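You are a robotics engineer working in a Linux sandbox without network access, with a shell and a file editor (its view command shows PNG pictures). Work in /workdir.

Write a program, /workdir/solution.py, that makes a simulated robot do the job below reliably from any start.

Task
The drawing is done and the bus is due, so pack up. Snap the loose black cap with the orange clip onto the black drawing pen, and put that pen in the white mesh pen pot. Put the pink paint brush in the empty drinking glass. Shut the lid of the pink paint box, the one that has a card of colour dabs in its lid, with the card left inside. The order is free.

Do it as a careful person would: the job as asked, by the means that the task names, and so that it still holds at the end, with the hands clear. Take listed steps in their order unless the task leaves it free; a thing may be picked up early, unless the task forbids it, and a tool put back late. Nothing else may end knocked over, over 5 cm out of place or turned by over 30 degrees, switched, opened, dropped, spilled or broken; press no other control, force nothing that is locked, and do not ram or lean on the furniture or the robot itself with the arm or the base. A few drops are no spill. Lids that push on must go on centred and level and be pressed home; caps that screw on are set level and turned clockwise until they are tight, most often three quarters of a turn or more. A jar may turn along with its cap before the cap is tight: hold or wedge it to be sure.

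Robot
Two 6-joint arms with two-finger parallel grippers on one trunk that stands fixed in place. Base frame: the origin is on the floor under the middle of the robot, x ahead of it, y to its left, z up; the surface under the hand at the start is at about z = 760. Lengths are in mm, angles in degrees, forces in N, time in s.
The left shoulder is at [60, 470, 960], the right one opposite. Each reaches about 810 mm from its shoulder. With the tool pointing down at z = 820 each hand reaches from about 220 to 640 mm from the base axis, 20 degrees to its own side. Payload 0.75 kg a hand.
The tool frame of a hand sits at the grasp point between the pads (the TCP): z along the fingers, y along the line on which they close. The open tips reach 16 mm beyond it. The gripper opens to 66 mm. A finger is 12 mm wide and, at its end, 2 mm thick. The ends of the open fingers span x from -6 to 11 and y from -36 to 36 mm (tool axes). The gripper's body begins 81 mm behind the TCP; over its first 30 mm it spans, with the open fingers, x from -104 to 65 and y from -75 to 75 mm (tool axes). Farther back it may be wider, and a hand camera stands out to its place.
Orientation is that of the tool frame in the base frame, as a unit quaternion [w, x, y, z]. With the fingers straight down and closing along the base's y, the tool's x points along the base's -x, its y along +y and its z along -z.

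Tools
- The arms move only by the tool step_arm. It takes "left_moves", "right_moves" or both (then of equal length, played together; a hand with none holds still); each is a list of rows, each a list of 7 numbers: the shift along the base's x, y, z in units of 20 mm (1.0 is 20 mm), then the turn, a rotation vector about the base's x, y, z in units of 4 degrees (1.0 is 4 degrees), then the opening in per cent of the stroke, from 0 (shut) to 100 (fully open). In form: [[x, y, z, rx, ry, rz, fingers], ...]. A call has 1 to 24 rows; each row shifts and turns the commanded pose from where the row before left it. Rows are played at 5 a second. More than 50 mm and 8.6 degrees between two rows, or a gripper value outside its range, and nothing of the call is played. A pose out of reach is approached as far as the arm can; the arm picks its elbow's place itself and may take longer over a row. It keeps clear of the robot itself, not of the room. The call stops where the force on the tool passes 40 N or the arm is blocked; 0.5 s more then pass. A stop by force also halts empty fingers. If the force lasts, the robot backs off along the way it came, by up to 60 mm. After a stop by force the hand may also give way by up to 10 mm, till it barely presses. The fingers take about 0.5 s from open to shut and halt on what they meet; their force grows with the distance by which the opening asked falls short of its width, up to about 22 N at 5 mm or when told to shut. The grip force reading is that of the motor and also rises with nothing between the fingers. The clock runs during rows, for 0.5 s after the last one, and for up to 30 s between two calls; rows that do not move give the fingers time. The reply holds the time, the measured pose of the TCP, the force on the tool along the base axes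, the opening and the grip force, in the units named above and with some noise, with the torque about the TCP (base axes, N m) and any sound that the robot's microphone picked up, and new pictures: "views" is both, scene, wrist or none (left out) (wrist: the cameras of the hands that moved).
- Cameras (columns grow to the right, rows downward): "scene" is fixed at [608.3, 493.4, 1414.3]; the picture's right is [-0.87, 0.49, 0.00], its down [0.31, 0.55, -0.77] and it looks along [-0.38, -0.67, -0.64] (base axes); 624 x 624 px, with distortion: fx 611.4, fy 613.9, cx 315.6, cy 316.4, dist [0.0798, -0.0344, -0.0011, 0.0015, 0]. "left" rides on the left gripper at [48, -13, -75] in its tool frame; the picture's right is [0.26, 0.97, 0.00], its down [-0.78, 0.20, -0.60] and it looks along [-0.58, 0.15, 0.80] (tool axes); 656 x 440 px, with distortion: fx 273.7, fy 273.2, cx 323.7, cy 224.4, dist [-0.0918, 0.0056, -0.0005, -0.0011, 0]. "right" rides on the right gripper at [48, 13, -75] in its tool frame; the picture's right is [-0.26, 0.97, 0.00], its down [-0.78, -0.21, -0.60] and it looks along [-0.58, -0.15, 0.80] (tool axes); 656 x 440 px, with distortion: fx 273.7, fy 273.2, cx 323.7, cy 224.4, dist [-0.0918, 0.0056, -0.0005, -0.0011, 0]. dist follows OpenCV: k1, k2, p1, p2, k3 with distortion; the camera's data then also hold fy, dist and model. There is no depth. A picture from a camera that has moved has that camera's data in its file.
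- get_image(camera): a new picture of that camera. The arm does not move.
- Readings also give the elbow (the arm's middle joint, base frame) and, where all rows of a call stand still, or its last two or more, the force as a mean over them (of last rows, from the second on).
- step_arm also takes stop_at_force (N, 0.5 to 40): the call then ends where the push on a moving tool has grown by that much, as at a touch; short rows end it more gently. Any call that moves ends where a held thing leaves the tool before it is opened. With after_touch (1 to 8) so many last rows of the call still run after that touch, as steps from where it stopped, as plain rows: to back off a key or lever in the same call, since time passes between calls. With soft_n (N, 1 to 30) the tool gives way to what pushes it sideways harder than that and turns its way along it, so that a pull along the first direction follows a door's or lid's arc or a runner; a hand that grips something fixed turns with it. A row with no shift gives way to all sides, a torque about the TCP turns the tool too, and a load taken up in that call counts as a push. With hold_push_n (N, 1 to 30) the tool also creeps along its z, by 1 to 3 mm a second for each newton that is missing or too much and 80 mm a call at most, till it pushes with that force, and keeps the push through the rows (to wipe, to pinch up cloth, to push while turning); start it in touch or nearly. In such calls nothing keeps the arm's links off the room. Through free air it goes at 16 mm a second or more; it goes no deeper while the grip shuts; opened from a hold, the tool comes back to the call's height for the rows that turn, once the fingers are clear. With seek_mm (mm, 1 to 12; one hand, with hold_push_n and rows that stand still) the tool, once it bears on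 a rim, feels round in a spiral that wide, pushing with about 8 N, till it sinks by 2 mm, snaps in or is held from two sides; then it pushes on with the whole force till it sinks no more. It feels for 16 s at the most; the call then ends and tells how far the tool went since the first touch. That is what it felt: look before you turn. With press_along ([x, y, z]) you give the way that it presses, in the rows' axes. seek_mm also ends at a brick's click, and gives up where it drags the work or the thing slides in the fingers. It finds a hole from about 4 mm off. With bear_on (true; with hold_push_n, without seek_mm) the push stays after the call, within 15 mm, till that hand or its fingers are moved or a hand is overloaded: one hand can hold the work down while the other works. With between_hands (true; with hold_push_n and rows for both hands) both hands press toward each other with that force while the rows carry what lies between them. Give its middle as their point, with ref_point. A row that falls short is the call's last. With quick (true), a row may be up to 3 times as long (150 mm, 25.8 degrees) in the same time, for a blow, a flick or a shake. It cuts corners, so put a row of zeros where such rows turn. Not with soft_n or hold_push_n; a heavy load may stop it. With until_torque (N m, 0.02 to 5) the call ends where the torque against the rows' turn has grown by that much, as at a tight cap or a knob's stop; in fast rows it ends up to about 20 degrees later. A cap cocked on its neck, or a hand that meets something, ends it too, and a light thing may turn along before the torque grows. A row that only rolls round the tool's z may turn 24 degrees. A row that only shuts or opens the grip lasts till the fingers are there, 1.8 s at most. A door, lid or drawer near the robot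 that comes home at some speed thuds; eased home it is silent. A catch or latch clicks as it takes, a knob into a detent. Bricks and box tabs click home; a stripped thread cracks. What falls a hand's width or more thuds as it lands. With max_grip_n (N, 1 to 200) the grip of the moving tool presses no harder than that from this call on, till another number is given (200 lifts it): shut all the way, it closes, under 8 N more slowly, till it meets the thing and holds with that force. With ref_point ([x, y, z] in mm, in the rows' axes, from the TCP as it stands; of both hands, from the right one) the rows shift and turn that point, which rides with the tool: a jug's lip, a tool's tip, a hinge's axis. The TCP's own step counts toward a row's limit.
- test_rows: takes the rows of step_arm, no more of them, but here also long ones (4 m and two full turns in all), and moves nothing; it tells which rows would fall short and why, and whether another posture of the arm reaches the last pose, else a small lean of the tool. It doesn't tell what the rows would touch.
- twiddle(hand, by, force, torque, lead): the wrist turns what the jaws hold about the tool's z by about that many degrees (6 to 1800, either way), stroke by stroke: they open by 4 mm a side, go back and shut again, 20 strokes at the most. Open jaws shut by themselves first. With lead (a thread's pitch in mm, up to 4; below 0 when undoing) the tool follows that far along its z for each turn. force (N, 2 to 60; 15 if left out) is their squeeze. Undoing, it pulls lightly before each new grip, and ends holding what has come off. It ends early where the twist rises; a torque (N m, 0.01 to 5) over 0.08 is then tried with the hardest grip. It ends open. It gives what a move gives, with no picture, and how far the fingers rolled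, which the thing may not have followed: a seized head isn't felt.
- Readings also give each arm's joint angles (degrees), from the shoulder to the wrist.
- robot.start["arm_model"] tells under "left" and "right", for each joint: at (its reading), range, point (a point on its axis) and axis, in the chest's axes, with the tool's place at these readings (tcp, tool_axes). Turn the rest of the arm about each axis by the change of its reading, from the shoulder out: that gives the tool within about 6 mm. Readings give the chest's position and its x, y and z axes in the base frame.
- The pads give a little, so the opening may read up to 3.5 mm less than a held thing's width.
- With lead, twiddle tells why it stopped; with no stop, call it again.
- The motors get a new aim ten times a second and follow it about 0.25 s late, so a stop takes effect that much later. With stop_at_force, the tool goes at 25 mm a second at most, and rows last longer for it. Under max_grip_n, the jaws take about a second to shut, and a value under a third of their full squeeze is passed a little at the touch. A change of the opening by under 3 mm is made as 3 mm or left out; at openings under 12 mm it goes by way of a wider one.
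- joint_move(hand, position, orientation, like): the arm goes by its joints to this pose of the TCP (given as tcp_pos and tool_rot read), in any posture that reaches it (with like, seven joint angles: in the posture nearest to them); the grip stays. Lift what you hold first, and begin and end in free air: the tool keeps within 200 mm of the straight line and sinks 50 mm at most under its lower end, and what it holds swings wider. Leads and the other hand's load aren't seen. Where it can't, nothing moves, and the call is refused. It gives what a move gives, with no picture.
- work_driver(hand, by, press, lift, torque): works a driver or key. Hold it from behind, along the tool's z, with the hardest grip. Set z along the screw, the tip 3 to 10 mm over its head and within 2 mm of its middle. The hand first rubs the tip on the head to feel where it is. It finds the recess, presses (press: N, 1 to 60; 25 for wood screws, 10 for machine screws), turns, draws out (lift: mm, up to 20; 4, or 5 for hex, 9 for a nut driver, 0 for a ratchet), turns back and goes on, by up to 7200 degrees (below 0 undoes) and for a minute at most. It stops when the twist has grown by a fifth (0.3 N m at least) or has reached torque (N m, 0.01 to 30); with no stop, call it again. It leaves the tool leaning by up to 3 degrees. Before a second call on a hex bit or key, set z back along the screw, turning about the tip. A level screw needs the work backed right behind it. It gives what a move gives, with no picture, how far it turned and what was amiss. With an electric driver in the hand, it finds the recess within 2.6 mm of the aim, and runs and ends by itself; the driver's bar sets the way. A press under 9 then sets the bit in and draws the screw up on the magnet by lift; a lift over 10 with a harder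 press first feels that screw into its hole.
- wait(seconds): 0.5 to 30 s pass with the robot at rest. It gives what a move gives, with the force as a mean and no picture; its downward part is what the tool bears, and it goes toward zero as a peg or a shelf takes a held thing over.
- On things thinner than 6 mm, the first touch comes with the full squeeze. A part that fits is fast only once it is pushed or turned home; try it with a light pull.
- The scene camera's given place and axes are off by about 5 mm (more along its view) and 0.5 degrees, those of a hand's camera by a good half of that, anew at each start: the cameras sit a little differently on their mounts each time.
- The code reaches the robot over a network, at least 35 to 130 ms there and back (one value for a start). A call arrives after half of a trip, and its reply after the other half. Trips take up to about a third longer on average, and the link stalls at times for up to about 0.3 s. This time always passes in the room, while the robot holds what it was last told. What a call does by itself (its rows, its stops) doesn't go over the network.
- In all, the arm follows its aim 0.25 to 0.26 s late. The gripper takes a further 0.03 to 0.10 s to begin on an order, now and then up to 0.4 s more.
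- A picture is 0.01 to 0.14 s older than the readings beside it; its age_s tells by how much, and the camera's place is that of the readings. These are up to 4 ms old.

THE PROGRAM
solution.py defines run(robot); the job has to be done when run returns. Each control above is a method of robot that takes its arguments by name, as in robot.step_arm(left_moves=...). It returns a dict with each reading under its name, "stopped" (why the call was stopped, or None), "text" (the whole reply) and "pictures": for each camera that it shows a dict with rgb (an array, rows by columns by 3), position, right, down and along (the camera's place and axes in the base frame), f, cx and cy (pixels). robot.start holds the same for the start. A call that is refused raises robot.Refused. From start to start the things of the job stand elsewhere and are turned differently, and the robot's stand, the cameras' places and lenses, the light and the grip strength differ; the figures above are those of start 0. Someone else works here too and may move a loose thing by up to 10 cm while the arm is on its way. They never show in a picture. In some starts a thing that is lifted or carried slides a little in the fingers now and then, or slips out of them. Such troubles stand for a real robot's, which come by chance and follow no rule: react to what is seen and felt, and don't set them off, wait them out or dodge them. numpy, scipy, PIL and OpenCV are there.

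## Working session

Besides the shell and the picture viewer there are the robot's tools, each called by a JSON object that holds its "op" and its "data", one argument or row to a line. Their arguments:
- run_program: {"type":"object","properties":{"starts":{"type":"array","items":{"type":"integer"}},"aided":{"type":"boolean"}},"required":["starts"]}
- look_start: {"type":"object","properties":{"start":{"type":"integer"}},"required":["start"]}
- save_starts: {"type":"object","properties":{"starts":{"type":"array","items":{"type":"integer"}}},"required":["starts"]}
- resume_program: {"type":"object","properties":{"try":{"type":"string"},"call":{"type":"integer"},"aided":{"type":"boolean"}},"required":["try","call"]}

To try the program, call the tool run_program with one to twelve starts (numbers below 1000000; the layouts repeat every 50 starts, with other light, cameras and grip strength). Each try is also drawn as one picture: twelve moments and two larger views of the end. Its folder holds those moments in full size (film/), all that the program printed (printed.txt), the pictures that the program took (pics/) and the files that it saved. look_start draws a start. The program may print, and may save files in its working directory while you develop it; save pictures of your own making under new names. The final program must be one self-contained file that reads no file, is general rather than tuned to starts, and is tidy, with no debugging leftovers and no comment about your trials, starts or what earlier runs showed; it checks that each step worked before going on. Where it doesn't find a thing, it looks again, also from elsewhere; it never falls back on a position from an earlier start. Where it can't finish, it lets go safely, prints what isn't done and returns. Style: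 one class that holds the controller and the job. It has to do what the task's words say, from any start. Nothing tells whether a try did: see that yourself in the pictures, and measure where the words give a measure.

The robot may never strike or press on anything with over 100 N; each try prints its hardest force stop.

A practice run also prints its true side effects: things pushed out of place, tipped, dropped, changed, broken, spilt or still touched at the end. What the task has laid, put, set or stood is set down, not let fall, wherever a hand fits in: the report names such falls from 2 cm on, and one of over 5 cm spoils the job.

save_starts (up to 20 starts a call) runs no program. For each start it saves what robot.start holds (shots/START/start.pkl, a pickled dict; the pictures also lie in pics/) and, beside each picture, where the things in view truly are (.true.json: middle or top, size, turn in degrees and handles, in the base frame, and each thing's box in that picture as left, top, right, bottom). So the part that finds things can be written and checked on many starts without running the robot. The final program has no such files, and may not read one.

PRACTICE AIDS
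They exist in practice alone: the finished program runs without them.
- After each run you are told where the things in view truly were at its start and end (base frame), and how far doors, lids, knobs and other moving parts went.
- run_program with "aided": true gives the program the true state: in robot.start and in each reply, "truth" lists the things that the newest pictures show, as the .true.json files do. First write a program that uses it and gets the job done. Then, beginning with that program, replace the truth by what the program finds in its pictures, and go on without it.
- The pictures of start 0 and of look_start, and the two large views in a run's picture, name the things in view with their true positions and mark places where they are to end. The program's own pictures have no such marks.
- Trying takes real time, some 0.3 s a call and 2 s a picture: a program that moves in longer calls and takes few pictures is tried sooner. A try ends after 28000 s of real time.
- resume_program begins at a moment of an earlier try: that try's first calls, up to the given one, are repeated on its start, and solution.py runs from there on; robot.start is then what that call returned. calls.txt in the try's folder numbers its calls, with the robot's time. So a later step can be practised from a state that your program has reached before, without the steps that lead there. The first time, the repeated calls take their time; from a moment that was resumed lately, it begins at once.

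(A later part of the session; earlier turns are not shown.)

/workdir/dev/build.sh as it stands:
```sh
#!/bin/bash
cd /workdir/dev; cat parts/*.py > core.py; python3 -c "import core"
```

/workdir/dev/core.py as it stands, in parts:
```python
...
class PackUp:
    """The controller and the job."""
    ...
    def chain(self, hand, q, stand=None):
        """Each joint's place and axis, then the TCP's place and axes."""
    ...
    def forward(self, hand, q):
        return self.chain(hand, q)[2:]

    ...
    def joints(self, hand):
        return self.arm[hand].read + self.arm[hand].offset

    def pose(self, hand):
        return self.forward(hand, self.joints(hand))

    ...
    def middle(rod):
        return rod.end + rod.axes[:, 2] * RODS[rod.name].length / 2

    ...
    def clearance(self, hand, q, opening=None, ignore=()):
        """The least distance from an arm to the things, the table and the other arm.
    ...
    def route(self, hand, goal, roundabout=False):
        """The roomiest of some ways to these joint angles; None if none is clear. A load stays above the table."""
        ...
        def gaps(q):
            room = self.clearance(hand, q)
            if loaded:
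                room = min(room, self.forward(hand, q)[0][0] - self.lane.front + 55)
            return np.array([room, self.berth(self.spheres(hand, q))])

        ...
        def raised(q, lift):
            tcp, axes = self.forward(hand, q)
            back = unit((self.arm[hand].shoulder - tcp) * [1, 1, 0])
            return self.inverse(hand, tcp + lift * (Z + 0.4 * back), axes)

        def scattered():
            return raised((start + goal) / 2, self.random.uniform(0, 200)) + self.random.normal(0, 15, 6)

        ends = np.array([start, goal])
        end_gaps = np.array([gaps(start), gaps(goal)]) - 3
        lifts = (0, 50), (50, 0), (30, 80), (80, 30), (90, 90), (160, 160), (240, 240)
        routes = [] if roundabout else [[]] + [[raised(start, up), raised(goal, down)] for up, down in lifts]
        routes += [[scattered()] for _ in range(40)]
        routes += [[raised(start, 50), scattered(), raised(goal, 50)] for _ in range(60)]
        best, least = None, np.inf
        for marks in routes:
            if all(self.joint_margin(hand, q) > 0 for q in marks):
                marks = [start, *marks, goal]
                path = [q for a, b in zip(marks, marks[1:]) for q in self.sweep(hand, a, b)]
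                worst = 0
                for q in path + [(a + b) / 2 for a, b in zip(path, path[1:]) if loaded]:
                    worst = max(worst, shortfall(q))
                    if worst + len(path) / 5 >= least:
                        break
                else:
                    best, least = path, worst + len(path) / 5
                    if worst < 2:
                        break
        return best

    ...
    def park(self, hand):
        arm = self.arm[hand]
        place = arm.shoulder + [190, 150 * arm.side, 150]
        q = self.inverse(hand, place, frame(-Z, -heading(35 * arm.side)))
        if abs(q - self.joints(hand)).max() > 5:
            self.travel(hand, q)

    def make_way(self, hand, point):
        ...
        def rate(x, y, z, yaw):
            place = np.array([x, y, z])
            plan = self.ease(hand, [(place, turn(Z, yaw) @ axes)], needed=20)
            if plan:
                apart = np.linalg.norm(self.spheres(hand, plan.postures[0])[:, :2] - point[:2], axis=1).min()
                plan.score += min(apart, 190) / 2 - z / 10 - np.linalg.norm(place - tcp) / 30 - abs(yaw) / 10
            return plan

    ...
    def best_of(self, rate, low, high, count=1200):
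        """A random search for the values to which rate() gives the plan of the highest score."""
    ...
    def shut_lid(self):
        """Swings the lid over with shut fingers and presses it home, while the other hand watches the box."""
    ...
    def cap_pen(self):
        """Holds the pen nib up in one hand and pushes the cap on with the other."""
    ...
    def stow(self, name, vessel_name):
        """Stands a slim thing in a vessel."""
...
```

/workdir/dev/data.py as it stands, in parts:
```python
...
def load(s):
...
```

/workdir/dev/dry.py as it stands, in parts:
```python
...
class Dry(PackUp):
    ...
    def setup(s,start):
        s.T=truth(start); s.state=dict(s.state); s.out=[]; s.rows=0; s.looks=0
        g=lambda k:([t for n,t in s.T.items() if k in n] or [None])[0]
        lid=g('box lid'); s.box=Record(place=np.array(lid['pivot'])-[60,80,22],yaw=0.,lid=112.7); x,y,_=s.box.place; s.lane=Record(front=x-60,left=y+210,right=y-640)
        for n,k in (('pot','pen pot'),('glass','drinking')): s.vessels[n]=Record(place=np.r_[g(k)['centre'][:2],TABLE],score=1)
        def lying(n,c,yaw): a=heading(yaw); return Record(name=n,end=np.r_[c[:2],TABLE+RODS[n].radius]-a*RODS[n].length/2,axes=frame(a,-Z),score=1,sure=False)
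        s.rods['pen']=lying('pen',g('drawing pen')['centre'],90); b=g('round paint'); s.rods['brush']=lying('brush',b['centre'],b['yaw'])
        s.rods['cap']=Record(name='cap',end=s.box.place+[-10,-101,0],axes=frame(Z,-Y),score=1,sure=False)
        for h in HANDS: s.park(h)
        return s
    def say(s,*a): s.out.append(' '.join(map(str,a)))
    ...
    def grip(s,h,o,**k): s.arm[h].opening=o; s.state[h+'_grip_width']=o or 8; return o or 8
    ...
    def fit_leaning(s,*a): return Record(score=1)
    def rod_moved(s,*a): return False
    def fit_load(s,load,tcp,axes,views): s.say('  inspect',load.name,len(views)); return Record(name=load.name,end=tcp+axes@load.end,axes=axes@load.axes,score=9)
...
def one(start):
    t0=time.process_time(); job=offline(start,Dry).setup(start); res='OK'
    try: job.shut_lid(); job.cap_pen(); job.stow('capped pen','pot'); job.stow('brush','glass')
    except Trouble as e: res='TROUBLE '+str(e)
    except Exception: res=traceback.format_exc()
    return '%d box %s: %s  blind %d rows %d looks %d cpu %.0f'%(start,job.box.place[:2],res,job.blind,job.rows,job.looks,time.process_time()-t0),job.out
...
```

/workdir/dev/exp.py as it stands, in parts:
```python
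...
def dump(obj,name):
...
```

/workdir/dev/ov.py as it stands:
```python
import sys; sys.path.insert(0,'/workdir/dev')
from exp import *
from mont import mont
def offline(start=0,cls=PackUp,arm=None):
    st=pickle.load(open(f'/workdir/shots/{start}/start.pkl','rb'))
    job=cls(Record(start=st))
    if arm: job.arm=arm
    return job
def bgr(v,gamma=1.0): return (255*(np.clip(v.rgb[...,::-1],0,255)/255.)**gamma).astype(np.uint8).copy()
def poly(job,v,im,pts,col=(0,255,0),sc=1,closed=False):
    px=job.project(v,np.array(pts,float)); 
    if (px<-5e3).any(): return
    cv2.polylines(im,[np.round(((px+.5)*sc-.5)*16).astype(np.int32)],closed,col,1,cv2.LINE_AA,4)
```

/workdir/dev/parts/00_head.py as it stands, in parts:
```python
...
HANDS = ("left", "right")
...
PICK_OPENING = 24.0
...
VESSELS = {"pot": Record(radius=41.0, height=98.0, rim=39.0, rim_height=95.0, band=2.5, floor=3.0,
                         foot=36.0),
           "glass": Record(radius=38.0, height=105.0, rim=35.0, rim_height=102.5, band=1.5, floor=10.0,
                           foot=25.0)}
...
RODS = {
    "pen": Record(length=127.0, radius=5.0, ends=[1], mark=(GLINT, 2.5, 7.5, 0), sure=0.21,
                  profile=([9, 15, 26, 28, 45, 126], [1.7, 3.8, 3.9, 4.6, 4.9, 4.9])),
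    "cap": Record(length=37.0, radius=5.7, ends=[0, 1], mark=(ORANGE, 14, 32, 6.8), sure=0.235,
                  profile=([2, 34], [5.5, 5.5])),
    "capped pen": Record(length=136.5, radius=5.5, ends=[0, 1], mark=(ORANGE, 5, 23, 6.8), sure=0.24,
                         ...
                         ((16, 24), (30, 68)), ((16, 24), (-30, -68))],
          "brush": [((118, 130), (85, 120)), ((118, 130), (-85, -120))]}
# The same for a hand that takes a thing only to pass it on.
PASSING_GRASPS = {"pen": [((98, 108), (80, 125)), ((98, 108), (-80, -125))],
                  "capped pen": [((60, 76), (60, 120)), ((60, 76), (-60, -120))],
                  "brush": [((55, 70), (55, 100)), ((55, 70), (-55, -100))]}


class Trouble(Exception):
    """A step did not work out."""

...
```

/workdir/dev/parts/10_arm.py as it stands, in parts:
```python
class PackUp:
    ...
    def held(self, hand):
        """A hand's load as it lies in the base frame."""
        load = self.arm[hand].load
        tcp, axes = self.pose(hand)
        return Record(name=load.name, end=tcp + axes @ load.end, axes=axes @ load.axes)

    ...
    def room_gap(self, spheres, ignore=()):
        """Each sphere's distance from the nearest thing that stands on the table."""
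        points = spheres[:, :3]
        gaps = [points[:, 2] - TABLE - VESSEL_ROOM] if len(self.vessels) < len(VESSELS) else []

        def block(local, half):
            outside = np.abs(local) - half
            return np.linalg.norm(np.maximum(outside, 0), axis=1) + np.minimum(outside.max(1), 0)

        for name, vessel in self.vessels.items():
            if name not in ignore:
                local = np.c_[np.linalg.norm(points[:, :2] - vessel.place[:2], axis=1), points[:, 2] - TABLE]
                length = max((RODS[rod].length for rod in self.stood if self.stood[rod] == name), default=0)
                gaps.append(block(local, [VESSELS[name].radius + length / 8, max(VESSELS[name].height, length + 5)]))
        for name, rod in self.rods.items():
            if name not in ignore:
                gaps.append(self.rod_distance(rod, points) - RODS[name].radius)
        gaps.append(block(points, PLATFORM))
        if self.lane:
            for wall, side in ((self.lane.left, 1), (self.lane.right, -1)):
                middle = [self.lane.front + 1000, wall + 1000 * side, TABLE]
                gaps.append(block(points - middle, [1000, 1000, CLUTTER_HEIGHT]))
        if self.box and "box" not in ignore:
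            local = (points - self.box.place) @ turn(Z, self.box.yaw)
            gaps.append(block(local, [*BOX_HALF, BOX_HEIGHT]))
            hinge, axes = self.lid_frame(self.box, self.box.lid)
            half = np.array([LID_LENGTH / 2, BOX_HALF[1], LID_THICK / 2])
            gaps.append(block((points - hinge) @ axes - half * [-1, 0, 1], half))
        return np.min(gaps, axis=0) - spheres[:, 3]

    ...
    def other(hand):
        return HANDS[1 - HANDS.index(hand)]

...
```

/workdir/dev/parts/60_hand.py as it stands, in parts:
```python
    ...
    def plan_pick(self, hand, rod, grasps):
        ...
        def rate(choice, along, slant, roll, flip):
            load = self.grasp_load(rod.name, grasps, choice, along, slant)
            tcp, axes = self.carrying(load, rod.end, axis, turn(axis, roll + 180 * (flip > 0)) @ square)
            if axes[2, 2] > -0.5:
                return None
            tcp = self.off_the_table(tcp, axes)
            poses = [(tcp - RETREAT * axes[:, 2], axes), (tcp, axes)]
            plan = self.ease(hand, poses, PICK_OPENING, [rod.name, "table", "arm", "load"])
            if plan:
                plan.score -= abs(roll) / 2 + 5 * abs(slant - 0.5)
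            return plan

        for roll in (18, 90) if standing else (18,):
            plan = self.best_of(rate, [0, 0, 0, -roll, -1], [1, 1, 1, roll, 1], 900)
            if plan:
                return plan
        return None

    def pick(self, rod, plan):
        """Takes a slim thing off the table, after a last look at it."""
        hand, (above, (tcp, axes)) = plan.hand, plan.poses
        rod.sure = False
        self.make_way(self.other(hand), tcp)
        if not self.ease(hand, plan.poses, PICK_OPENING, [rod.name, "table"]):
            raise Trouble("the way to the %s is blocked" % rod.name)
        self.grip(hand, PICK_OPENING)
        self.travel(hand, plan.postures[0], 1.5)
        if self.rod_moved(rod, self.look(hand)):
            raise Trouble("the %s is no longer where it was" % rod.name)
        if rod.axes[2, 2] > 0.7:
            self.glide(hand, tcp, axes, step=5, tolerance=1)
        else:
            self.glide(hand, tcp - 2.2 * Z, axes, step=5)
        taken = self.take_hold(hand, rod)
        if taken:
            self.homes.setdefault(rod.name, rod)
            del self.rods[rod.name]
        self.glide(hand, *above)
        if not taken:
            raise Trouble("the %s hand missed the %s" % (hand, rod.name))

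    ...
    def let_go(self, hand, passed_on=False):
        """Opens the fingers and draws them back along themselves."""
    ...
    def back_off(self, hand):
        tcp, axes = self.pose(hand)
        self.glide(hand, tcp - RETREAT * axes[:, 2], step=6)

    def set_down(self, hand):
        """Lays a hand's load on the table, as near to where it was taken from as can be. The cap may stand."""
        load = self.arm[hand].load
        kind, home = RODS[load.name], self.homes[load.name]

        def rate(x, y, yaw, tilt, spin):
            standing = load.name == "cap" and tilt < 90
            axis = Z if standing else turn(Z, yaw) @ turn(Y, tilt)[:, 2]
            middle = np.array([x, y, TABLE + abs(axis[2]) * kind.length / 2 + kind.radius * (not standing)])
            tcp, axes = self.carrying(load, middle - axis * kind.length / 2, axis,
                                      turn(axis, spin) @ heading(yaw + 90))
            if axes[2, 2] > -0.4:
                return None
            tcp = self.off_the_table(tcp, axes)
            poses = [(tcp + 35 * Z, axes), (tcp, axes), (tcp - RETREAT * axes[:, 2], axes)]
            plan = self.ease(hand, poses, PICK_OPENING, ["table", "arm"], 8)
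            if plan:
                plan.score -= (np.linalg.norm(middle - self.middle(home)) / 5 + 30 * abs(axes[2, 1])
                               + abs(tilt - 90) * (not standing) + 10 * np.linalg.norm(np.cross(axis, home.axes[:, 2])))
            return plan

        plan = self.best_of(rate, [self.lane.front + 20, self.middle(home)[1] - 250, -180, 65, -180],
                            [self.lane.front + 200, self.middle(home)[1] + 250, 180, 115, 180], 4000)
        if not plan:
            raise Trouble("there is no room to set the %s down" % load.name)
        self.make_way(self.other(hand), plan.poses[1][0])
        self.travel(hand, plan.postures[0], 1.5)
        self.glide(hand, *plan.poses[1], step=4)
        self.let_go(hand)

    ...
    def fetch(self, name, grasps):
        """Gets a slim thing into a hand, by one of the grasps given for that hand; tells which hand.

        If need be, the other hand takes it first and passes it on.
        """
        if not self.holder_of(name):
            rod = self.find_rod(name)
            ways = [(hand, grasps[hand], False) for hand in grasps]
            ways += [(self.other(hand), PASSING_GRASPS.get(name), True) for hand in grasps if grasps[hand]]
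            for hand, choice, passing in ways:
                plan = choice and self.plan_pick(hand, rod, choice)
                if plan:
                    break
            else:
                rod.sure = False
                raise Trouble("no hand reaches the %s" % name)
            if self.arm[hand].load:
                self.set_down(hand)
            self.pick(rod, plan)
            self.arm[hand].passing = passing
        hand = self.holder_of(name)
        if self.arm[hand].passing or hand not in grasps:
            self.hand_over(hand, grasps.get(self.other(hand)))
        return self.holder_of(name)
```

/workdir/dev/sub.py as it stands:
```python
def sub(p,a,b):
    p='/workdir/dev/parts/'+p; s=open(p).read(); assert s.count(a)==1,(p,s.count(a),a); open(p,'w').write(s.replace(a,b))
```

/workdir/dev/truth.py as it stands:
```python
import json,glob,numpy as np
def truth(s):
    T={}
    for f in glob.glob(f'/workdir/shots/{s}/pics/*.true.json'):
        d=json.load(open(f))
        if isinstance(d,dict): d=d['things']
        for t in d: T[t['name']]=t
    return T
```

```bash
sleep 520; tail -n +19 /tmp/dry.txt
```

```text
14 box [400. 130.]: OK  blind 0 rows 1193 looks 40 cpu 64
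15 box [400. 130.]: TROUBLE no clear way for the right arm  blind 0 rows 727 looks 19 cpu 51
  inspect capped pen 3
  plan_stow right pot (45, array([12., 17., -5.]), array([ 46.,  44.,  71., -57.,  37.,  77.]))
16 box [450. 280.]: OK  blind 0 rows 1073 looks 40 cpu 64
17 box [400. 230.]: OK  blind 0 rows 995 looks 40 cpu 68
18 box [400. 230.]: OK  blind 0 rows 983 looks 37 cpu 55
19 box [400. 130.]: OK  blind 0 rows 1129 looks 40 cpu 64
20 box [400. 230.]: OK  blind 0 rows 1063 looks 37 cpu 53
21 box [400.  80.]: TROUBLE no clear way for the right arm  blind 0 rows 775 looks 19 cpu 54
  inspect capped pen 3
  plan_stow right pot (45, array([-8., 17., -0.]), array([ 43.,  37.,  83., -58.,  43.,  90.]))
22 box [400. 130.]: TROUBLE no hand reaches the brush  blind 0 rows 1087 looks 32 cpu 60
  find glass ['r', 'r', 'r']
  find brush ['r', 'r', 'r']
23 box [400. 130.]: OK  blind 0 rows 930 looks 37 cpu 54
24 box [400.  80.]: OK  blind 0 rows 1045 looks 40 cpu 63
25 box [400. 230.]: OK  blind 0 rows 1009 looks 37 cpu 54
26 box [400. 230.]: OK  blind 0 rows 962 looks 37 cpu 57
27 box [400. 130.]: OK  blind 0 rows 1095 looks 40 cpu 62
28 box [450. 280.]: OK  blind 0 rows 1296 looks 43 cpu 76
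29 box [400. 230.]: OK  blind 0 rows 1038 looks 37 cpu 54
```

```bash
cd /workdir/dev; export OMP_NUM_THREADS=1; python3 - <<'E'
s=open('dry.py').read()
s=s.replace("    except Trouble as e: res='TROUBLE '+str(e)","    except Trouble as e: res='TROUBLE '+str(e)+' '+'>'.join(f.name for f in traceback.extract_tb(e.__traceback__)); pickle.dump({k:v for k,v in vars(job).items() if k not in('robot',)},open('/tmp/dry%d.pkl'%start,'wb'))")
s=s.replace("    def rod_moved(","    def route(s,h,goal,*a):\n        s.goal=goal; return super().route(h,goal,*a)\n    def rod_moved(")
open('dry.py','w').write(s)
E
python3 dry.py v 8 22 9 21 | cut -c1-200
```

```text
8 box [400.  80.]: TROUBLE no clear way for the right arm one>stow>lower_into>make_way>travel  blind 0 rows 701 looks 19 cpu 47
  watcher right (342, 48)
  find cap ['r', 'r', 'r']
  find pen ['r', 'r', 'r']
  pick pen right [  1.    1.    1.  -18.   -0.5] score 20 [ 45.  44.  79. -16.  43. -35.]
  pick cap left [ 0.3  0.4  0.7 -0.  -0.2] score 20 [ 51.  48.  70.  21.  45. -51.]
  meeting right True (88, array([ 402.,  -41.,  835., -103.,  175.,   44.,  -94.]), array([  63.,   31.,  119., -144.,   59.,  -21.]), array([55., 35., 61.,  5., 57., -2.])) 16.2s
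  inspect pen 3
  find pot ['r', 'r', 'r']
  plan_stow left pot None
  meeting left False (93, array([ 392.,  -89.,  825., -113.,  111., -113.,  151.]), array([ 43.,  41.,  86.,  90.,  39., -13.]), array([  59.,   25.,  133., -140.,   44.,  -57.])) 9.4s
  inspect capped pen 3
  plan_stow right pot (45, array([62., 17.,  4.]), array([ 27.,  39.,  77.,  48.,  38., -71.]))
22 box [400. 130.]: TROUBLE no hand reaches the brush one>stow>fetch  blind 0 rows 1087 looks 32 cpu 56
  watcher right (346, 46)
  find cap ['l', 'l', 'l']
  find pen ['r', 'r', 'r']
  pick pen right [  0.2   1.    0.8 -18.   -0.7] score 5 [ 48.  48.  71. -12.  43. -36.]
  pick cap left [ 0.1  1.   1.   0.  -0.3] score 26 [ 50.  44.  76.  13.  49. -48.]
  meeting right True (90, array([ 404.,  -21.,  804., -123.,  168.,   18.,  -90.]), array([  60.,   31.,  115., -147.,   41.,  -22.]), array([50., 39., 59., 12., 64., -3.])) 15.4s
  inspect pen 3
  find pot ['r', 'r', 'r']
  plan_stow left pot None
  meeting left False (93, array([ 394.,  -21.,  819., -107.,  111., -166., -144.]), array([35., 39., 87., 69., 54., 52.]), array([  67.,   34.,  116., -118.,   46.,  -81.])) 8.9s
  inspect capped pen 3
  plan_stow right pot (45, array([81., 16.,  1.]), array([ 26.,  43.,  73.,  61.,  48., -92.]))
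  watcher left (266, 35)
  inspect capped pen 2
  plan_stow right pot (45, array([75., 17., -0.]), array([ 28.,  41.,  78.,  63.,  40., -90.]))
  find glass ['r', 'r', 'r']
  find brush ['r', 'r', 'r']
9 box [400. 130.]: TROUBLE no clear way for the right arm one>stow>lower_into>make_way>travel  blind 0 rows 750 looks 19 cpu 54
  watcher right (346, 46)
  find cap ['l', 'l', 'l']
  find pen ['r', 'r', 'r']
  pick pen right [ 0.9  0.   0.2 -6.7 -0.1] score 28 [ 40.  47.  73.  17.  42. -62.]
  pick cap left [ 0.1  0.8  1.   0.  -1. ] score 26 [ 50.  44.  76.  13.  49. -48.]
  meeting right True (93, array([407.,  -7., 792., -58., 178.,  81., -71.]), array([  60.,   32.,  112., -148.,   36.,  -21.]), array([54., 38., 60.,  1., 64., -4.])) 18.8s
  inspect pen 3
  find pot ['r', 'r', 'r']
  plan_stow left pot None
  meeting left False (93, array([ 404.,  -11.,  818., -102.,  111.,  138.,  -92.]), array([ 32.,  44.,  79.,  66.,  67., 112.]), array([  61.,   33.,  117., -131.,   38.,  -75.])) 10.9s
  inspect capped pen 3
  plan_stow right pot (45, array([  4.,  17., -22.]), array([ 45.,  38.,  82., -63.,  55.,  96.]))
21 box [400.  80.]: TROUBLE no clear way for the right arm one>stow>lower_into>make_way>travel  blind 0 rows 775 looks 19 cpu 53
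  watcher right (342, 48)
  find cap ['r', 'r', 'r']
  find pen ['r', 'r', 'r']
  pick pen right [  0.1   1.    1.  -18.   -0.9] score 16 [ 45.  44.  79. -16.  43. -35.]
  pick cap left [ 0.2  0.6  0.7  0.1 -0.2] score 20 [ 51.  48.  71.  21.  44. -52.]
  meeting right True (88, array([391., -60., 827., -59., 170.,  51., -88.]), array([ 40.,  29., 124., 146.,  59.,   7.]), array([ 63.,  36.,  63., -21.,  54.,  52.])) 18.2s
  inspect pen 3
  find pot ['r', 'r', 'r']
  plan_stow left pot None
  meeting left False (93, array([ 405.,  -79.,  814., -112.,  108., -138.,  180.]), array([41., 44., 80., 74., 42., 26.]), array([  59.,   28.,  127., -131.,   41.,  -69.])) 10.3s
  inspect capped pen 3
  plan_stow right pot (45, array([-8., 17., -0.]), array([ 43.,  37.,  83., -58.,  43.,  90.]))
```

```bash
cd /workdir/dev; export OMP_NUM_THREADS=1; cat > /tmp/a.py <<'E'
import sys; sys.path.insert(0,'/workdir/dev')
from dry import *
for st in range(30):
    j=offline(st,Dry).setup(st); b=j.rods['brush']
    print(st,'box',j.box.place[:2],'pot',j.vessels['pot'].place[:2],'glass',j.vessels['glass'].place[:2],'brush',np.round(b.end[:2]),np.round(b.end[:2]+190*b.axes[:2,2]),'pen',j.middle(j.rods['pen'])[:2],'sh',np.round(j.arm['right'].shoulder))
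E
python3 /tmp/a.py
```

```text
0 box [400.  80.] pot [ 560. -130.] glass [ 484. -276.] brush [ 356. -159.] [ 424. -337.] pen [ 480. -103.] sh [  60. -470.  960.]
1 box [450.  80.] pot [ 610. -130.] glass [ 553. -400.] brush [ 507. -270.] [ 391. -120.] pen [ 530. -103.] sh [  60. -470.  960.]
2 box [400. 230.] pot [547.  14.] glass [ 526. -100.] brush [ 339. -135.] [453.  17.] pen [480.  47.] sh [  60. -470.  960.]
3 box [400.  80.] pot [ 560. -130.] glass [ 449. -241.] brush [ 310. -333.] [ 368. -153.] pen [ 480. -103.] sh [  60. -470.  960.]
4 box [400. 130.] pot [560. -80.] glass [ 507. -198.] brush [ 345. -242.] [303. -56.] pen [480. -53.] sh [  60. -470.  960.]
5 box [450. 130.] pot [610. -80.] glass [ 557. -227.] brush [ 319. -113.] [ 481. -211.] pen [530. -53.] sh [  60. -470.  960.]
6 box [400. 130.] pot [560. -80.] glass [ 530. -250.] brush [ 415. -314.] [ 473. -134.] pen [480. -53.] sh [  60. -470.  960.]
7 box [400. 130.] pot [545. -66.] glass [ 506. -291.] brush [ 310. -151.] [ 496. -191.] pen [480. -53.] sh [  60. -470.  960.]
8 box [400.  80.] pot [ 560. -130.] glass [ 484. -346.] brush [391. -93.] [ 345. -277.] pen [ 480. -103.] sh [  60. -470.  960.]
9 box [400. 130.] pot [ 540. -189.] glass [ 478. -312.] brush [ 378. -191.] [364.  -1.] pen [480. -53.] sh [  60. -470.  960.]
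10 box [400. 230.] pot [560.  20.] glass [ 508. -116.] brush [ 283. -149.] [419. -17.] pen [480.  47.] sh [  60. -470.  960.]
11 box [450.  80.] pot [ 610. -130.] glass [ 582. -226.] brush [ 383. -248.] [347. -62.] pen [ 530. -103.] sh [  60. -470.  960.]
12 box [400. 130.] pot [560. -80.] glass [ 464. -205.] brush [361. -86.] [ 387. -274.] pen [480. -53.] sh [  60. -470.  960.]
13 box [450. 130.] pot [ 592. -152.] glass [ 567. -279.] brush [ 366. -167.] [494. -25.] pen [530. -53.] sh [  60. -470.  960.]
14 box [400. 130.] pot [560. -80.] glass [ 388. -241.] brush [ 455. -157.] [301. -45.] pen [480. -53.] sh [  60. -470.  960.]
15 box [400. 130.] pot [560. -80.] glass [ 496. -272.] brush [451.  -7.] [ 421. -195.] pen [480. -53.] sh [  60. -470.  960.]
16 box [450. 280.] pot [593.  52.] glass [ 535. -204.] brush [340. -24.] [ 502. -122.] pen [530.  97.] sh [  60. -470.  960.]
17 box [400. 230.] pot [544.  -5.] glass [ 472. -262.] brush [443. -92.] [ 269. -166.] pen [480.  47.] sh [  60. -470.  960.]
18 box [400. 230.] pot [547.  -8.] glass [ 495. -182.] brush [361.  76.] [ 413. -106.] pen [480.  47.] sh [  60. -470.  960.]
19 box [400. 130.] pot [560. -80.] glass [ 515. -351.] brush [ 289. -249.] [ 461. -169.] pen [480. -53.] sh [  60. -470.  960.]
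20 box [400. 230.] pot [560.  20.] glass [ 520. -238.] brush [301. -62.] [443.  66.] pen [480.  47.] sh [  60. -470.  960.]
21 box [400.  80.] pot [ 545. -153.] glass [ 503. -317.] brush [301. -88.] [ 385. -258.] pen [ 480. -103.] sh [  60. -470.  960.]
22 box [400. 130.] pot [543. -98.] glass [ 424. -266.] brush [ 351. -176.] [ 541. -172.] pen [480. -53.] sh [  60. -470.  960.]
23 box [400. 130.] pot [544. -43.] glass [ 451. -201.] brush [ 336. -322.] [ 330. -132.] pen [480. -53.] sh [  60. -470.  960.]
24 box [400.  80.] pot [ 545. -174.] glass [ 483. -294.] brush [ 269. -124.] [ 443. -202.] pen [ 480. -103.] sh [  60. -470.  960.]
25 box [400. 230.] pot [560.  20.] glass [ 489. -273.] brush [359.  82.] [433. -92.] pen [480.  47.] sh [  60. -470.  960.]
26 box [400. 230.] pot [560.  20.] glass [ 484. -216.] brush [510. -55.] [322. -81.] pen [480.  47.] sh [  60. -470.  960.]
27 box [400. 130.] pot [560. -80.] glass [ 496. -241.] brush [ 456. -102.] [270. -62.] pen [480. -53.] sh [  60. -470.  960.]
28 box [450. 280.] pot [596. -62.] glass [ 535. -229.] brush [ 393. -197.] [387.  -7.] pen [530.  97.] sh [  60. -470.  960.]
29 box [400. 230.] pot [560.  20.] glass [ 465. -149.] brush [ 305. -170.] [299.  20.] pen [480.  47.] sh [  60. -470.  960.]
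```

View /workdir/shots/22/pics/000_scene.png

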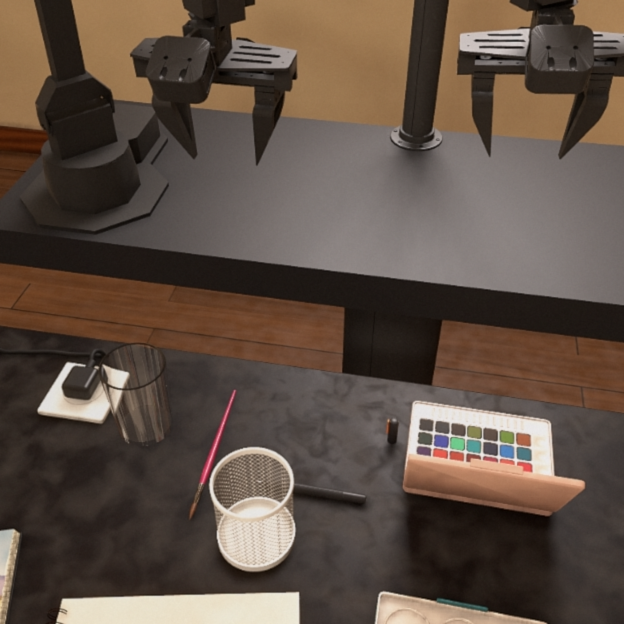

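```bash
cd /workdir/dev; export OMP_NUM_THREADS=1; python3 - <<'E'
from sub import sub
sub('00_head.py','''          "brush": [((118, 130), (85, 120)), ((118, 130), (-85, -120))]}''','''          "brush": [((118, 138), (85, 130)), ((118, 138), (-85, -130))]}''')
sub('00_head.py','''                  "brush": [((55, 70), (55, 100)), ((55, 70), (-55, -100))]}
''','''                  "brush": [((55, 70), (55, 100)), ((55, 70), (-55, -100))]}
# The same where a thing is hemmed in, to bring it into the open.
ANY_GRASPS = {name: [(alongs, (40, 160)), (alongs, (-40, -160))] for name, alongs in
              (("pen", (30, 118)), ("cap", (12, 30)), ("capped pen", (45, 128)), ("brush", (55, 160)))}
''')
sub('60_hand.py','''            ways += [(self.other(hand), PASSING_GRASPS.get(name), True) for hand in grasps if grasps[hand]]
''','''            ways += [(self.other(hand), PASSING_GRASPS.get(name), True) for hand in grasps if grasps[hand]]
            ways += [(hand, ANY_GRASPS[name], True) for hand in HANDS]
''')
sub('60_hand.py','''        If need be, the other hand takes it first and passes it on.
''','''        If need be, it is first taken otherwise, and passed on or laid in the open.
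''')
sub('60_hand.py','''        self.grip(hand, PICK_OPENING)
        self.back_off(hand)

''','''        self.grip(hand, PICK_OPENING)
        self.back_off(hand)
        if passed_on:
            with contextlib.suppress(Trouble):
                self.park(hand)

''')
sub('60_hand.py','''        """Lays a hand's load on the table, as near to where it was taken from as can be. The cap may stand."""''','''        """Lays a hand's load on a free spot near to where it was taken from. The cap may stand."""''')
sub('60_hand.py','''            if plan:
                plan.score -= (np.linalg.norm(middle - self.middle(home)) / 5 + 30 * abs(axes[2, 1])
                               + abs(tilt - 90) * (not standing) + 10 * np.linalg.norm(np.cross(axis, home.axes[:, 2])))
            return plan

        plan = self.best_of(rate, [self.lane.front + 20, self.middle(home)[1] - 250, -180, 65, -180],
                            [self.lane.front + 200, self.middle(home)[1] + 250, 180, 115, 180], 4000)
''','''            if plan:
                above = np.c_[middle + 50 * Z + np.outer([-0.4, 0, 0.4], axis * kind.length), np.zeros(3)]
                plan.score += min(self.room_gap(above, RODS).min(), 90) / 2 - np.linalg.norm(middle - home) / 5
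                plan.score -= 30 * abs(axes[2, 1]) + abs(tilt - 90) * (not standing)
            return plan

        plan = self.best_of(rate, [self.lane.front + 20, max(home[1] - 250, self.lane.right + 260), -180, 65, -180],
                            [self.lane.front + 200, home[1] + 250, 180, 115, 180], 4000)
''')
sub('60_hand.py','self.homes.setdefault(rod.name, rod)','self.homes.setdefault(rod.name, self.middle(rod))')
sub('10_arm.py','''                gaps.append(block(local, [VESSELS[name].radius + length / 8, max(VESSELS[name].height, length + 5)]))
''','''                size = np.array([VESSELS[name].radius, VESSELS[name].height])
                gaps.append(block(local, size + max(length - 110, 0) * np.array([0.5, 1])))
''')
s=open('dry.py').read()
s=s.replace("try: job.shut_lid(); job.cap_pen(); job.stow('capped pen','pot'); job.stow('brush','glass')","try: [job.again(*a) for a in ((job.shut_lid,),(job.cap_pen,),(job.stow,'capped pen','pot'),(job.stow,'brush','glass'))]; res+=job.notes")
s=s.replace("    def rod_moved(","    notes=''\n    def again(s,f,*a):\n        for i in range(4):\n            try: return f(*a)\n            except Trouble as e:\n                s.notes+=' | '+str(e)+' '+'>'.join(f.name for f in traceback.extract_tb(e.__traceback__)[1:]); s.say('  TROUBLE',e)\n                if i==3: raise\n    def let_go(s,h,**k):\n        r=s.held(h); s.say('  let go',h,r.name,np.round(s.middle(r)),np.round(r.axes[:,2],1)); super().let_go(h,**k)\n    def rod_moved(")
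open('dry.py','w').write(s)
E
./build.sh; python3 dry.py v 8 22 9 21 | cut -c1-200
```

```text
8 box [400.  80.]: OK  blind 0 rows 1226 looks 40 cpu 66
  watcher right (342, 48)
  find cap ['r', 'r', 'r']
  find pen ['r', 'r', 'r']
  pick pen right [  1.    1.    1.  -18.   -0.5] score 20 [ 45.  44.  79. -16.  43. -35.]
  pick cap left [ 0.3  0.4  0.7 -0.  -0.2] score 20 [ 51.  48.  70.  21.  45. -51.]
  meeting right True (88, array([ 402.,  -41.,  835., -103.,  175.,   44.,  -94.]), array([  63.,   31.,  119., -144.,   59.,  -21.]), array([55., 35., 61.,  5., 57., -2.])) 19.0s
  inspect pen 3
  let go right capped pen [402. -41. 903.] [-0.  -0.1 -1. ]
  find pot ['r', 'r', 'r']
  plan_stow left pot None
  meeting left False (93, array([ 403.,  -86.,  816., -110.,  109., -141., -177.]), array([42., 43., 79., 72., 41., 31.]), array([  59.,   27.,  128., -130.,   41.,  -71.])) 9.9s
  inspect capped pen 3
  let go left capped pen [403. -86. 838.] [-0.3 -0.9 -0.3]
  plan_stow right pot (45, array([73., 16., -1.]), array([ 25.,  40.,  79.,  61.,  40., -89.]))
  watcher left (275, 34)
  inspect capped pen 2
  plan_stow right pot (45, array([74., 17., -0.]), array([ 24.,  41.,  77.,  59.,  42., -88.]))
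  let go right capped pen [ 562. -125.  830.] [0.1 0.3 1. ]
  find glass ['r', 'r', 'r']
  find brush ['r', 'r', 'r']
  pick brush right [0.8 0.1 0.2 0.1 0.3] score 38 [ 39.  27. 112.   5.  37. -40.]
  plan_stow right glass (45, array([ -73.,   17., -165.]), array([ 39.,  33., 103., -70.,  79., -40.]))
  watcher left (354, 34)
  inspect brush 2
  plan_stow right glass (45, array([ -75.,   17., -162.]), array([ 39.,  33., 104., -71.,  78., -38.]))
  let go right brush [ 488. -363.  863.] [ 0.1 -0.3  1. ]
22 box [400. 130.]: OK | the hands cannot meet to pass the brush on stow>fetch>hand_over  blind 0 rows 1504 looks 47 cpu 79
  watcher right (346, 46)
  find cap ['l', 'l', 'l']
  find pen ['r', 'r', 'r']
  pick pen right [  0.2   1.    0.8 -18.   -0.7] score 5 [ 48.  48.  71. -12.  43. -36.]
  pick cap left [ 0.1  1.   1.   0.  -0.3] score 26 [ 50.  44.  76.  13.  49. -48.]
  meeting right True (90, array([ 404.,  -21.,  804., -123.,  168.,   18.,  -90.]), array([  60.,   31.,  115., -147.,   41.,  -22.]), array([50., 39., 59., 12., 64., -3.])) 18.0s
  inspect pen 3
  let go right capped pen [404. -21. 871.] [-0.1 -0.2 -1. ]
  find pot ['r', 'r', 'r']
  plan_stow left pot None
  meeting left False (94, array([ 397.,  -20.,  805., -121.,  114., -127.,  -26.]), array([34., 44., 80., 69., 59.,  7.]), array([  63.,   32.,  118., -132.,   36.,  126.])) 11.6s
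  inspect capped pen 3
  let go left capped pen [397. -20. 834.] [-0.5 -0.8 -0.4]
  plan_stow right pot (45, array([ 82.,  17., 180.]), array([ 28.,  43.,  69.,  47.,  49., 101.]))
  watcher left (278, 32)
  inspect capped pen 2
  plan_stow right pot (45, array([ 74.,  17., 183.]), array([ 29.,  42.,  71.,  47.,  46., 104.]))
  let go right capped pen [545. -93. 830.] [0.1 0.3 1. ]
  find glass ['r', 'r', 'r']
  find brush ['r', 'r', 'r']
  pick brush right [ 0.4  0.   0.2 -7.3 -0.2] score 30 [ 53.  32. 109. -55.  36.  95.]
  let go right brush [ 453. -173.  765.] [ 0.9 -0.5 -0. ]
  TROUBLE the hands cannot meet to pass the brush on
  find glass ['r', 'r', 'r']
  find brush ['r', 'r', 'r']
  pick brush right [ 0.9  1.   0.9 11.3  0. ] score 13 [  20.   55.   63.   33.   80. -144.]
  plan_stow right glass (45, array([119.,  17.,  48.]), array([ 61.,  20., 124., -83.,  67., -53.]))
  watcher left (273, 45)
  inspect brush 2
  plan_stow right glass (45, array([116.,  17.,  52.]), array([ 61.,  20., 123., -83.,  66., -54.]))
  let go right brush [ 416. -250.  863.] [-0.1  0.3  1. ]
9 box [400. 130.]: OK | no clear way for the right arm stow>lower_into>make_way>travel | no clear way for the right arm stow>find_vessel>close_views>make_way>travel  blind 0 rows 1371 looks 43 cpu 86
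  watcher right (346, 46)
  find cap ['l', 'l', 'l']
  find pen ['r', 'r', 'r']
  pick pen right [ 0.9  0.   0.2 -6.7 -0.1] score 28 [ 40.  47.  73.  17.  42. -62.]
  pick cap left [ 0.1  0.8  1.   0.  -1. ] score 26 [ 50.  44.  76.  13.  49. -48.]
  meeting right True (93, array([407.,  -7., 792., -58., 178.,  81., -71.]), array([  60.,   32.,  112., -148.,   36.,  -21.]), array([54., 38., 60.,  1., 64., -4.])) 19.7s
  inspect pen 3
  let go right capped pen [407.  -7. 860.] [ 0. -0. -1.]
  find pot ['r', 'r', 'r']
  plan_stow left pot None
  meeting left False (94, array([ 404.,  -21.,  808., -100.,  109., -146.,   10.]), array([36., 37., 97., 88., 44., 19.]), array([  59.,   33.,  119., -143.,   37.,  113.])) 9.2s
  inspect capped pen 3
  let go left capped pen [404. -21. 830.] [-0.2 -0.9 -0.3]
  plan_stow right pot (45, array([-23.,  17., 180.]), array([ 43.,  37.,  83., -57.,  54., -81.]))
  TROUBLE no clear way for the right arm
  TROUBLE no clear way for the right arm
  find pot ['l', 'l', 'l']
  plan_stow right pot (45, array([  -8.,   17., -180.]), array([ 41.,  32.,  92., -63.,  38., -86.]))
  plan_stow right pot (45, array([ 97.,  17., 180.]), array([17., 42., 73., 52., 66., 77.]))
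  watcher left (253, 42)
  inspect capped pen 2
  plan_stow right pot (45, array([ 93.,  17., 184.]), array([17., 43., 71., 52., 68., 78.]))
  let go right capped pen [ 540. -183.  830.] [-0.   0.3  1. ]
  find glass ['r', 'r', 'r']
  find brush ['r', 'r', 'r']
  pick brush right [ 0.7  0.2  0.1 -0.4  0.5] score 38 [ 52.  44.  78.  -1.  58. 139.]
  plan_stow right glass (45, array([ -23.,   17., -178.]), array([  41.,   25.,  124., -105.,   61.,  -31.]))
  watcher left (274, 27)
  inspect brush 2
  plan_stow right glass (45, array([ -29.,   17., -174.]), array([  41.,   25.,  123., -103.,   62.,  -31.]))
  let go right brush [ 493. -320.  863.] [ 0.3 -0.1  1. ]
21 box [400.  80.]: OK  blind 0 rows 1216 looks 40 cpu 63
  watcher right (342, 48)
  find cap ['r', 'r', 'r']
  find pen ['r', 'r', 'r']
  pick pen right [  0.1   1.    1.  -18.   -0.9] score 16 [ 45.  44.  79. -16.  43. -35.]
  pick cap left [ 0.2  0.6  0.7  0.1 -0.2] score 20 [ 51.  48.  71.  21.  44. -52.]
  meeting right True (88, array([391., -60., 827., -59., 170.,  51., -88.]), array([ 40.,  29., 124., 146.,  59.,   7.]), array([ 63.,  36.,  63., -21.,  54.,  52.])) 18.3s
  inspect pen 3
  let go right capped pen [391. -60. 894.] [ 0.1 -0.2 -1. ]
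  find pot ['r', 'r', 'r']
  plan_stow left pot None
  meeting left False (93, array([ 398., -103.,  804., -109.,  108., -120.,  161.]), array([ 45.,  45.,  85.,  97.,  36., -10.]), array([  56.,   27.,  131., -134.,   38.,  -68.])) 9.3s
  inspect capped pen 3
  let go left capped pen [ 398. -103.  825.] [-0.3 -0.9 -0.3]
  plan_stow right pot (45, array([86., 17., -1.]), array([ 21.,  41.,  78.,  61.,  53., -99.]))
  watcher left (241, 31)
  inspect capped pen 2
  plan_stow right pot (45, array([92., 17., -2.]), array([  20.,   42.,   74.,   59.,   58., -101.]))
  let go right capped pen [ 545. -147.  830.] [-0.   0.3  1. ]
  find glass ['r', 'r', 'r']
  find brush ['r', 'r', 'r']
  pick brush right [ 0.1  0.7  0.4 -0.  -1. ] score 38 [ 35.  28. 111.  19.  41.  84.]
  plan_stow right glass (45, array([ -1.,  17., -21.]), array([ 37.,  23., 113., -87.,  51., 121.]))
  watcher left (357, 26)
  inspect brush 2
  plan_stow right glass (45, array([ -0.,  17., -21.]), array([ 37.,  22., 114., -88.,  50., 121.]))
  let go right brush [ 521. -317.  863.] [ 0.3 -0.   1. ]
```

```bash
cd /workdir/dev; export OMP_NUM_THREADS=1; python3 - <<'E'
s=open('dry.py').read()
s=s.replace("        s.goal=goal; return super().route(h,goal,*a)\n","        s.goal=goal; r=super().route(h,goal,*a)\n        if not r: pickle.dump((h,{k:v for k,v in vars(s).items() if k!='robot'}),open('/tmp/route_%d_%d.pkl'%(s.number,s.rows),'wb'))\n        return r\n").replace("s.T=truth(start);","s.number=start; s.T=truth(start);")
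open('dry.py','w').write(s)
E
python3 dry.py q 9 15; ls /tmp/route_*; cat > /tmp/b.py <<'E'
import sys,glob; sys.path.insert(0,'/workdir/dev')
from dry import *
for f in sorted(glob.glob('/tmp/route_*'))[:3]:
    h,d=pickle.load(open(f,'rb')); j=offline(0,Dry); vars(j).update(d); a=j.joints(h); b=j.goal
    print(f,h,np.round(a),np.round(b),np.round(j.forward(h,a)[0]),np.round(j.forward(h,b)[0]), 'other',np.round(j.pose(j.other(h))[0]))
    for q in np.linspace(a,b,12): print('  ',np.round(j.forward(h,q)[0]),[round(j.clearance(h,q,None,i)) for i in ([],['table'],['load'],['arm'],['pot','glass'],['brush'])])
E
python3 /tmp/b.py
```

```text
9 box [400. 130.]: OK | no clear way for the right arm stow>lower_into>make_way>travel | no clear way for the right arm stow>find_vessel>close_views>make_way>travel  blind 0 rows 1371 looks 43 cpu 82
15 box [400. 130.]: OK  blind 0 rows 1214 looks 40 cpu 56
/tmp/route_9_790.pkl
/tmp/route_9_790.pkl right [  59.   33.  119. -143.   37.  113.] [ 15.  22. 151. 135.  57. 137.] [391. -68. 819.] [ 349. -269.  822.] other [ 250.  320. 1110.]
   [391. -68. 819.] [18, 18, 18, 18, 18, 18]
   [ 419. -157.  799.] [8, 8, 8, 8, 8, 8]
   [ 412. -246.  776.] [-14, -14, -8, -14, -10, -14]
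   [ 372. -321.  756.] [-30, -12, -29, -30, -30, -30]
   [ 310. -367.  742.] [-44, -15, -44, -44, -44, -44]
   [ 242. -377.  737.] [-59, -14, -49, -59, -59, -59]
   [ 187. -355.  742.] [-58, -49, -43, -58, -58, -58]
   [ 161. -311.  756.] [-122, -122, -40, -122, -122, -122]
   [ 171. -263.  775.] [-94, -94, -28, -94, -94, -94]
   [ 216. -230.  794.] [-62, -62, 5, -62, -62, -62]
   [ 282. -230.  811.] [9, 9, 14, 9, 9, 9]
   [ 349. -269.  822.] [22, 22, 22, 22, 22, 22]
```

```bash
cd /workdir/dev; export OMP_NUM_THREADS=1; python3 - <<'E'
from sub import sub
sub('20_move.py','''        def scattered():
            return raised((start + goal) / 2, self.random.uniform(0, 200)) + self.random.normal(0, 15, 6)
''','''        def detour(scatter):
            middle = raised((start + goal) / 2, self.random.uniform(0, 200)) + self.random.normal(0, scatter, 6)
            up, down = self.random.uniform(20, 120, 2)
            return [middle] if self.random.random() < 0.4 else [raised(start, up), middle, raised(goal, down)]
''')
sub('20_move.py','''        routes += [[scattered()] for _ in range(40)]
        routes += [[raised(start, 50), scattered(), raised(goal, 50)] for _ in range(60)]
        best, least = None, np.inf
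        for marks in routes:
''','''        best, least = None, np.inf
        for index, marks in enumerate(itertools.chain(routes, map(detour, np.linspace(12, 40, 800)))):
            if best and index > 100:
                break
''')
sub('20_move.py','''                for q in path + [(a + b) / 2 for a, b in zip(path, path[1:]) if loaded]:
''','''                for q in self.random.permutation(path + [(a + b) / 2 for a, b in zip(path, path[1:]) if loaded]):
''')
sub('20_move.py','''                plan.score += min(apart, 190) / 2 - z / 10 - np.linalg.norm(place - tcp) / 30 - abs(yaw) / 10
''','''                plan.score += min(apart, 190) / 2 - z / 10 - abs(plan.postures[0] - self.joints(hand)).max() / 6
''')
E
./build.sh; cat > /tmp/b.py <<'E'
import sys,glob; sys.path.insert(0,'/workdir/dev')
from dry import *
for f in sorted(glob.glob('/tmp/route_*'))[:3]:
    h,d=pickle.load(open(f,'rb')); j=offline(0,Dry); vars(j).update(d); a=j.joints(h); b=j.goal
    for k in range(4):
        t0=time.process_time(); r=PackUp.route(j,h,b); print(r and len(r),time.process_time()-t0)
E
python3 /tmp/b.py; sed -n '/def route/,/return best/p' core.py
```

```text
72 0.6767387
71 0.7067095719999998
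74 2.097648597
71 0.6534020010000003
    def route(self, hand, goal, roundabout=False):
        """The roomiest of some ways to these joint angles; None if none is clear. A load stays above the table."""
        start = self.joints(hand)
        loaded = bool(self.arm[hand].load)

        def gaps(q):
            room = self.clearance(hand, q)
            if loaded:
                room = min(room, self.forward(hand, q)[0][0] - self.lane.front + 55)
            return np.array([room, self.berth(self.spheres(hand, q))])

        def shortfall(q):
            """Near a tight start or goal, less room has to do."""
            wanted = np.minimum((end_gaps + abs(ends - q).max(1)[:, None] * [0.4, 2]).min(0), [35, 10])
            room = gaps(q)
            return np.maximum(wanted - room, 0) @ [1, 0.15] if room[0] >= min(10, wanted[0]) else np.inf

        def raised(q, lift):
            tcp, axes = self.forward(hand, q)
            back = unit((self.arm[hand].shoulder - tcp) * [1, 1, 0])
            return self.inverse(hand, tcp + lift * (Z + 0.4 * back), axes)

        def detour(scatter):
            middle = raised((start + goal) / 2, self.random.uniform(0, 200)) + self.random.normal(0, scatter, 6)
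            up, down = self.random.uniform(20, 120, 2)
            return [middle] if self.random.random() < 0.4 else [raised(start, up), middle, raised(goal, down)]

        ends = np.array([start, goal])
        end_gaps = np.array([gaps(start), gaps(goal)]) - 3
        lifts = (0, 50), (50, 0), (30, 80), (80, 30), (90, 90), (160, 160), (240, 240)
        routes = [] if roundabout else [[]] + [[raised(start, up), raised(goal, down)] for up, down in lifts]
        best, least = None, np.inf
        for index, marks in enumerate(itertools.chain(routes, map(detour, np.linspace(12, 40, 800)))):
            if best and index > 100:
                break
            if all(self.joint_margin(hand, q) > 0 for q in marks):
                marks = [start, *marks, goal]
                path = [q for a, b in zip(marks, marks[1:]) for q in self.sweep(hand, a, b)]
                worst = 0
                for q in self.random.permutation(path + [(a + b) / 2 for a, b in zip(path, path[1:]) if loaded]):
                    worst = max(worst, shortfall(q))
                    if worst + len(path) / 5 >= least:
                        break
                else:
                    best, least = path, worst + len(path) / 5
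                    if worst < 2:
                        break
        return best
```

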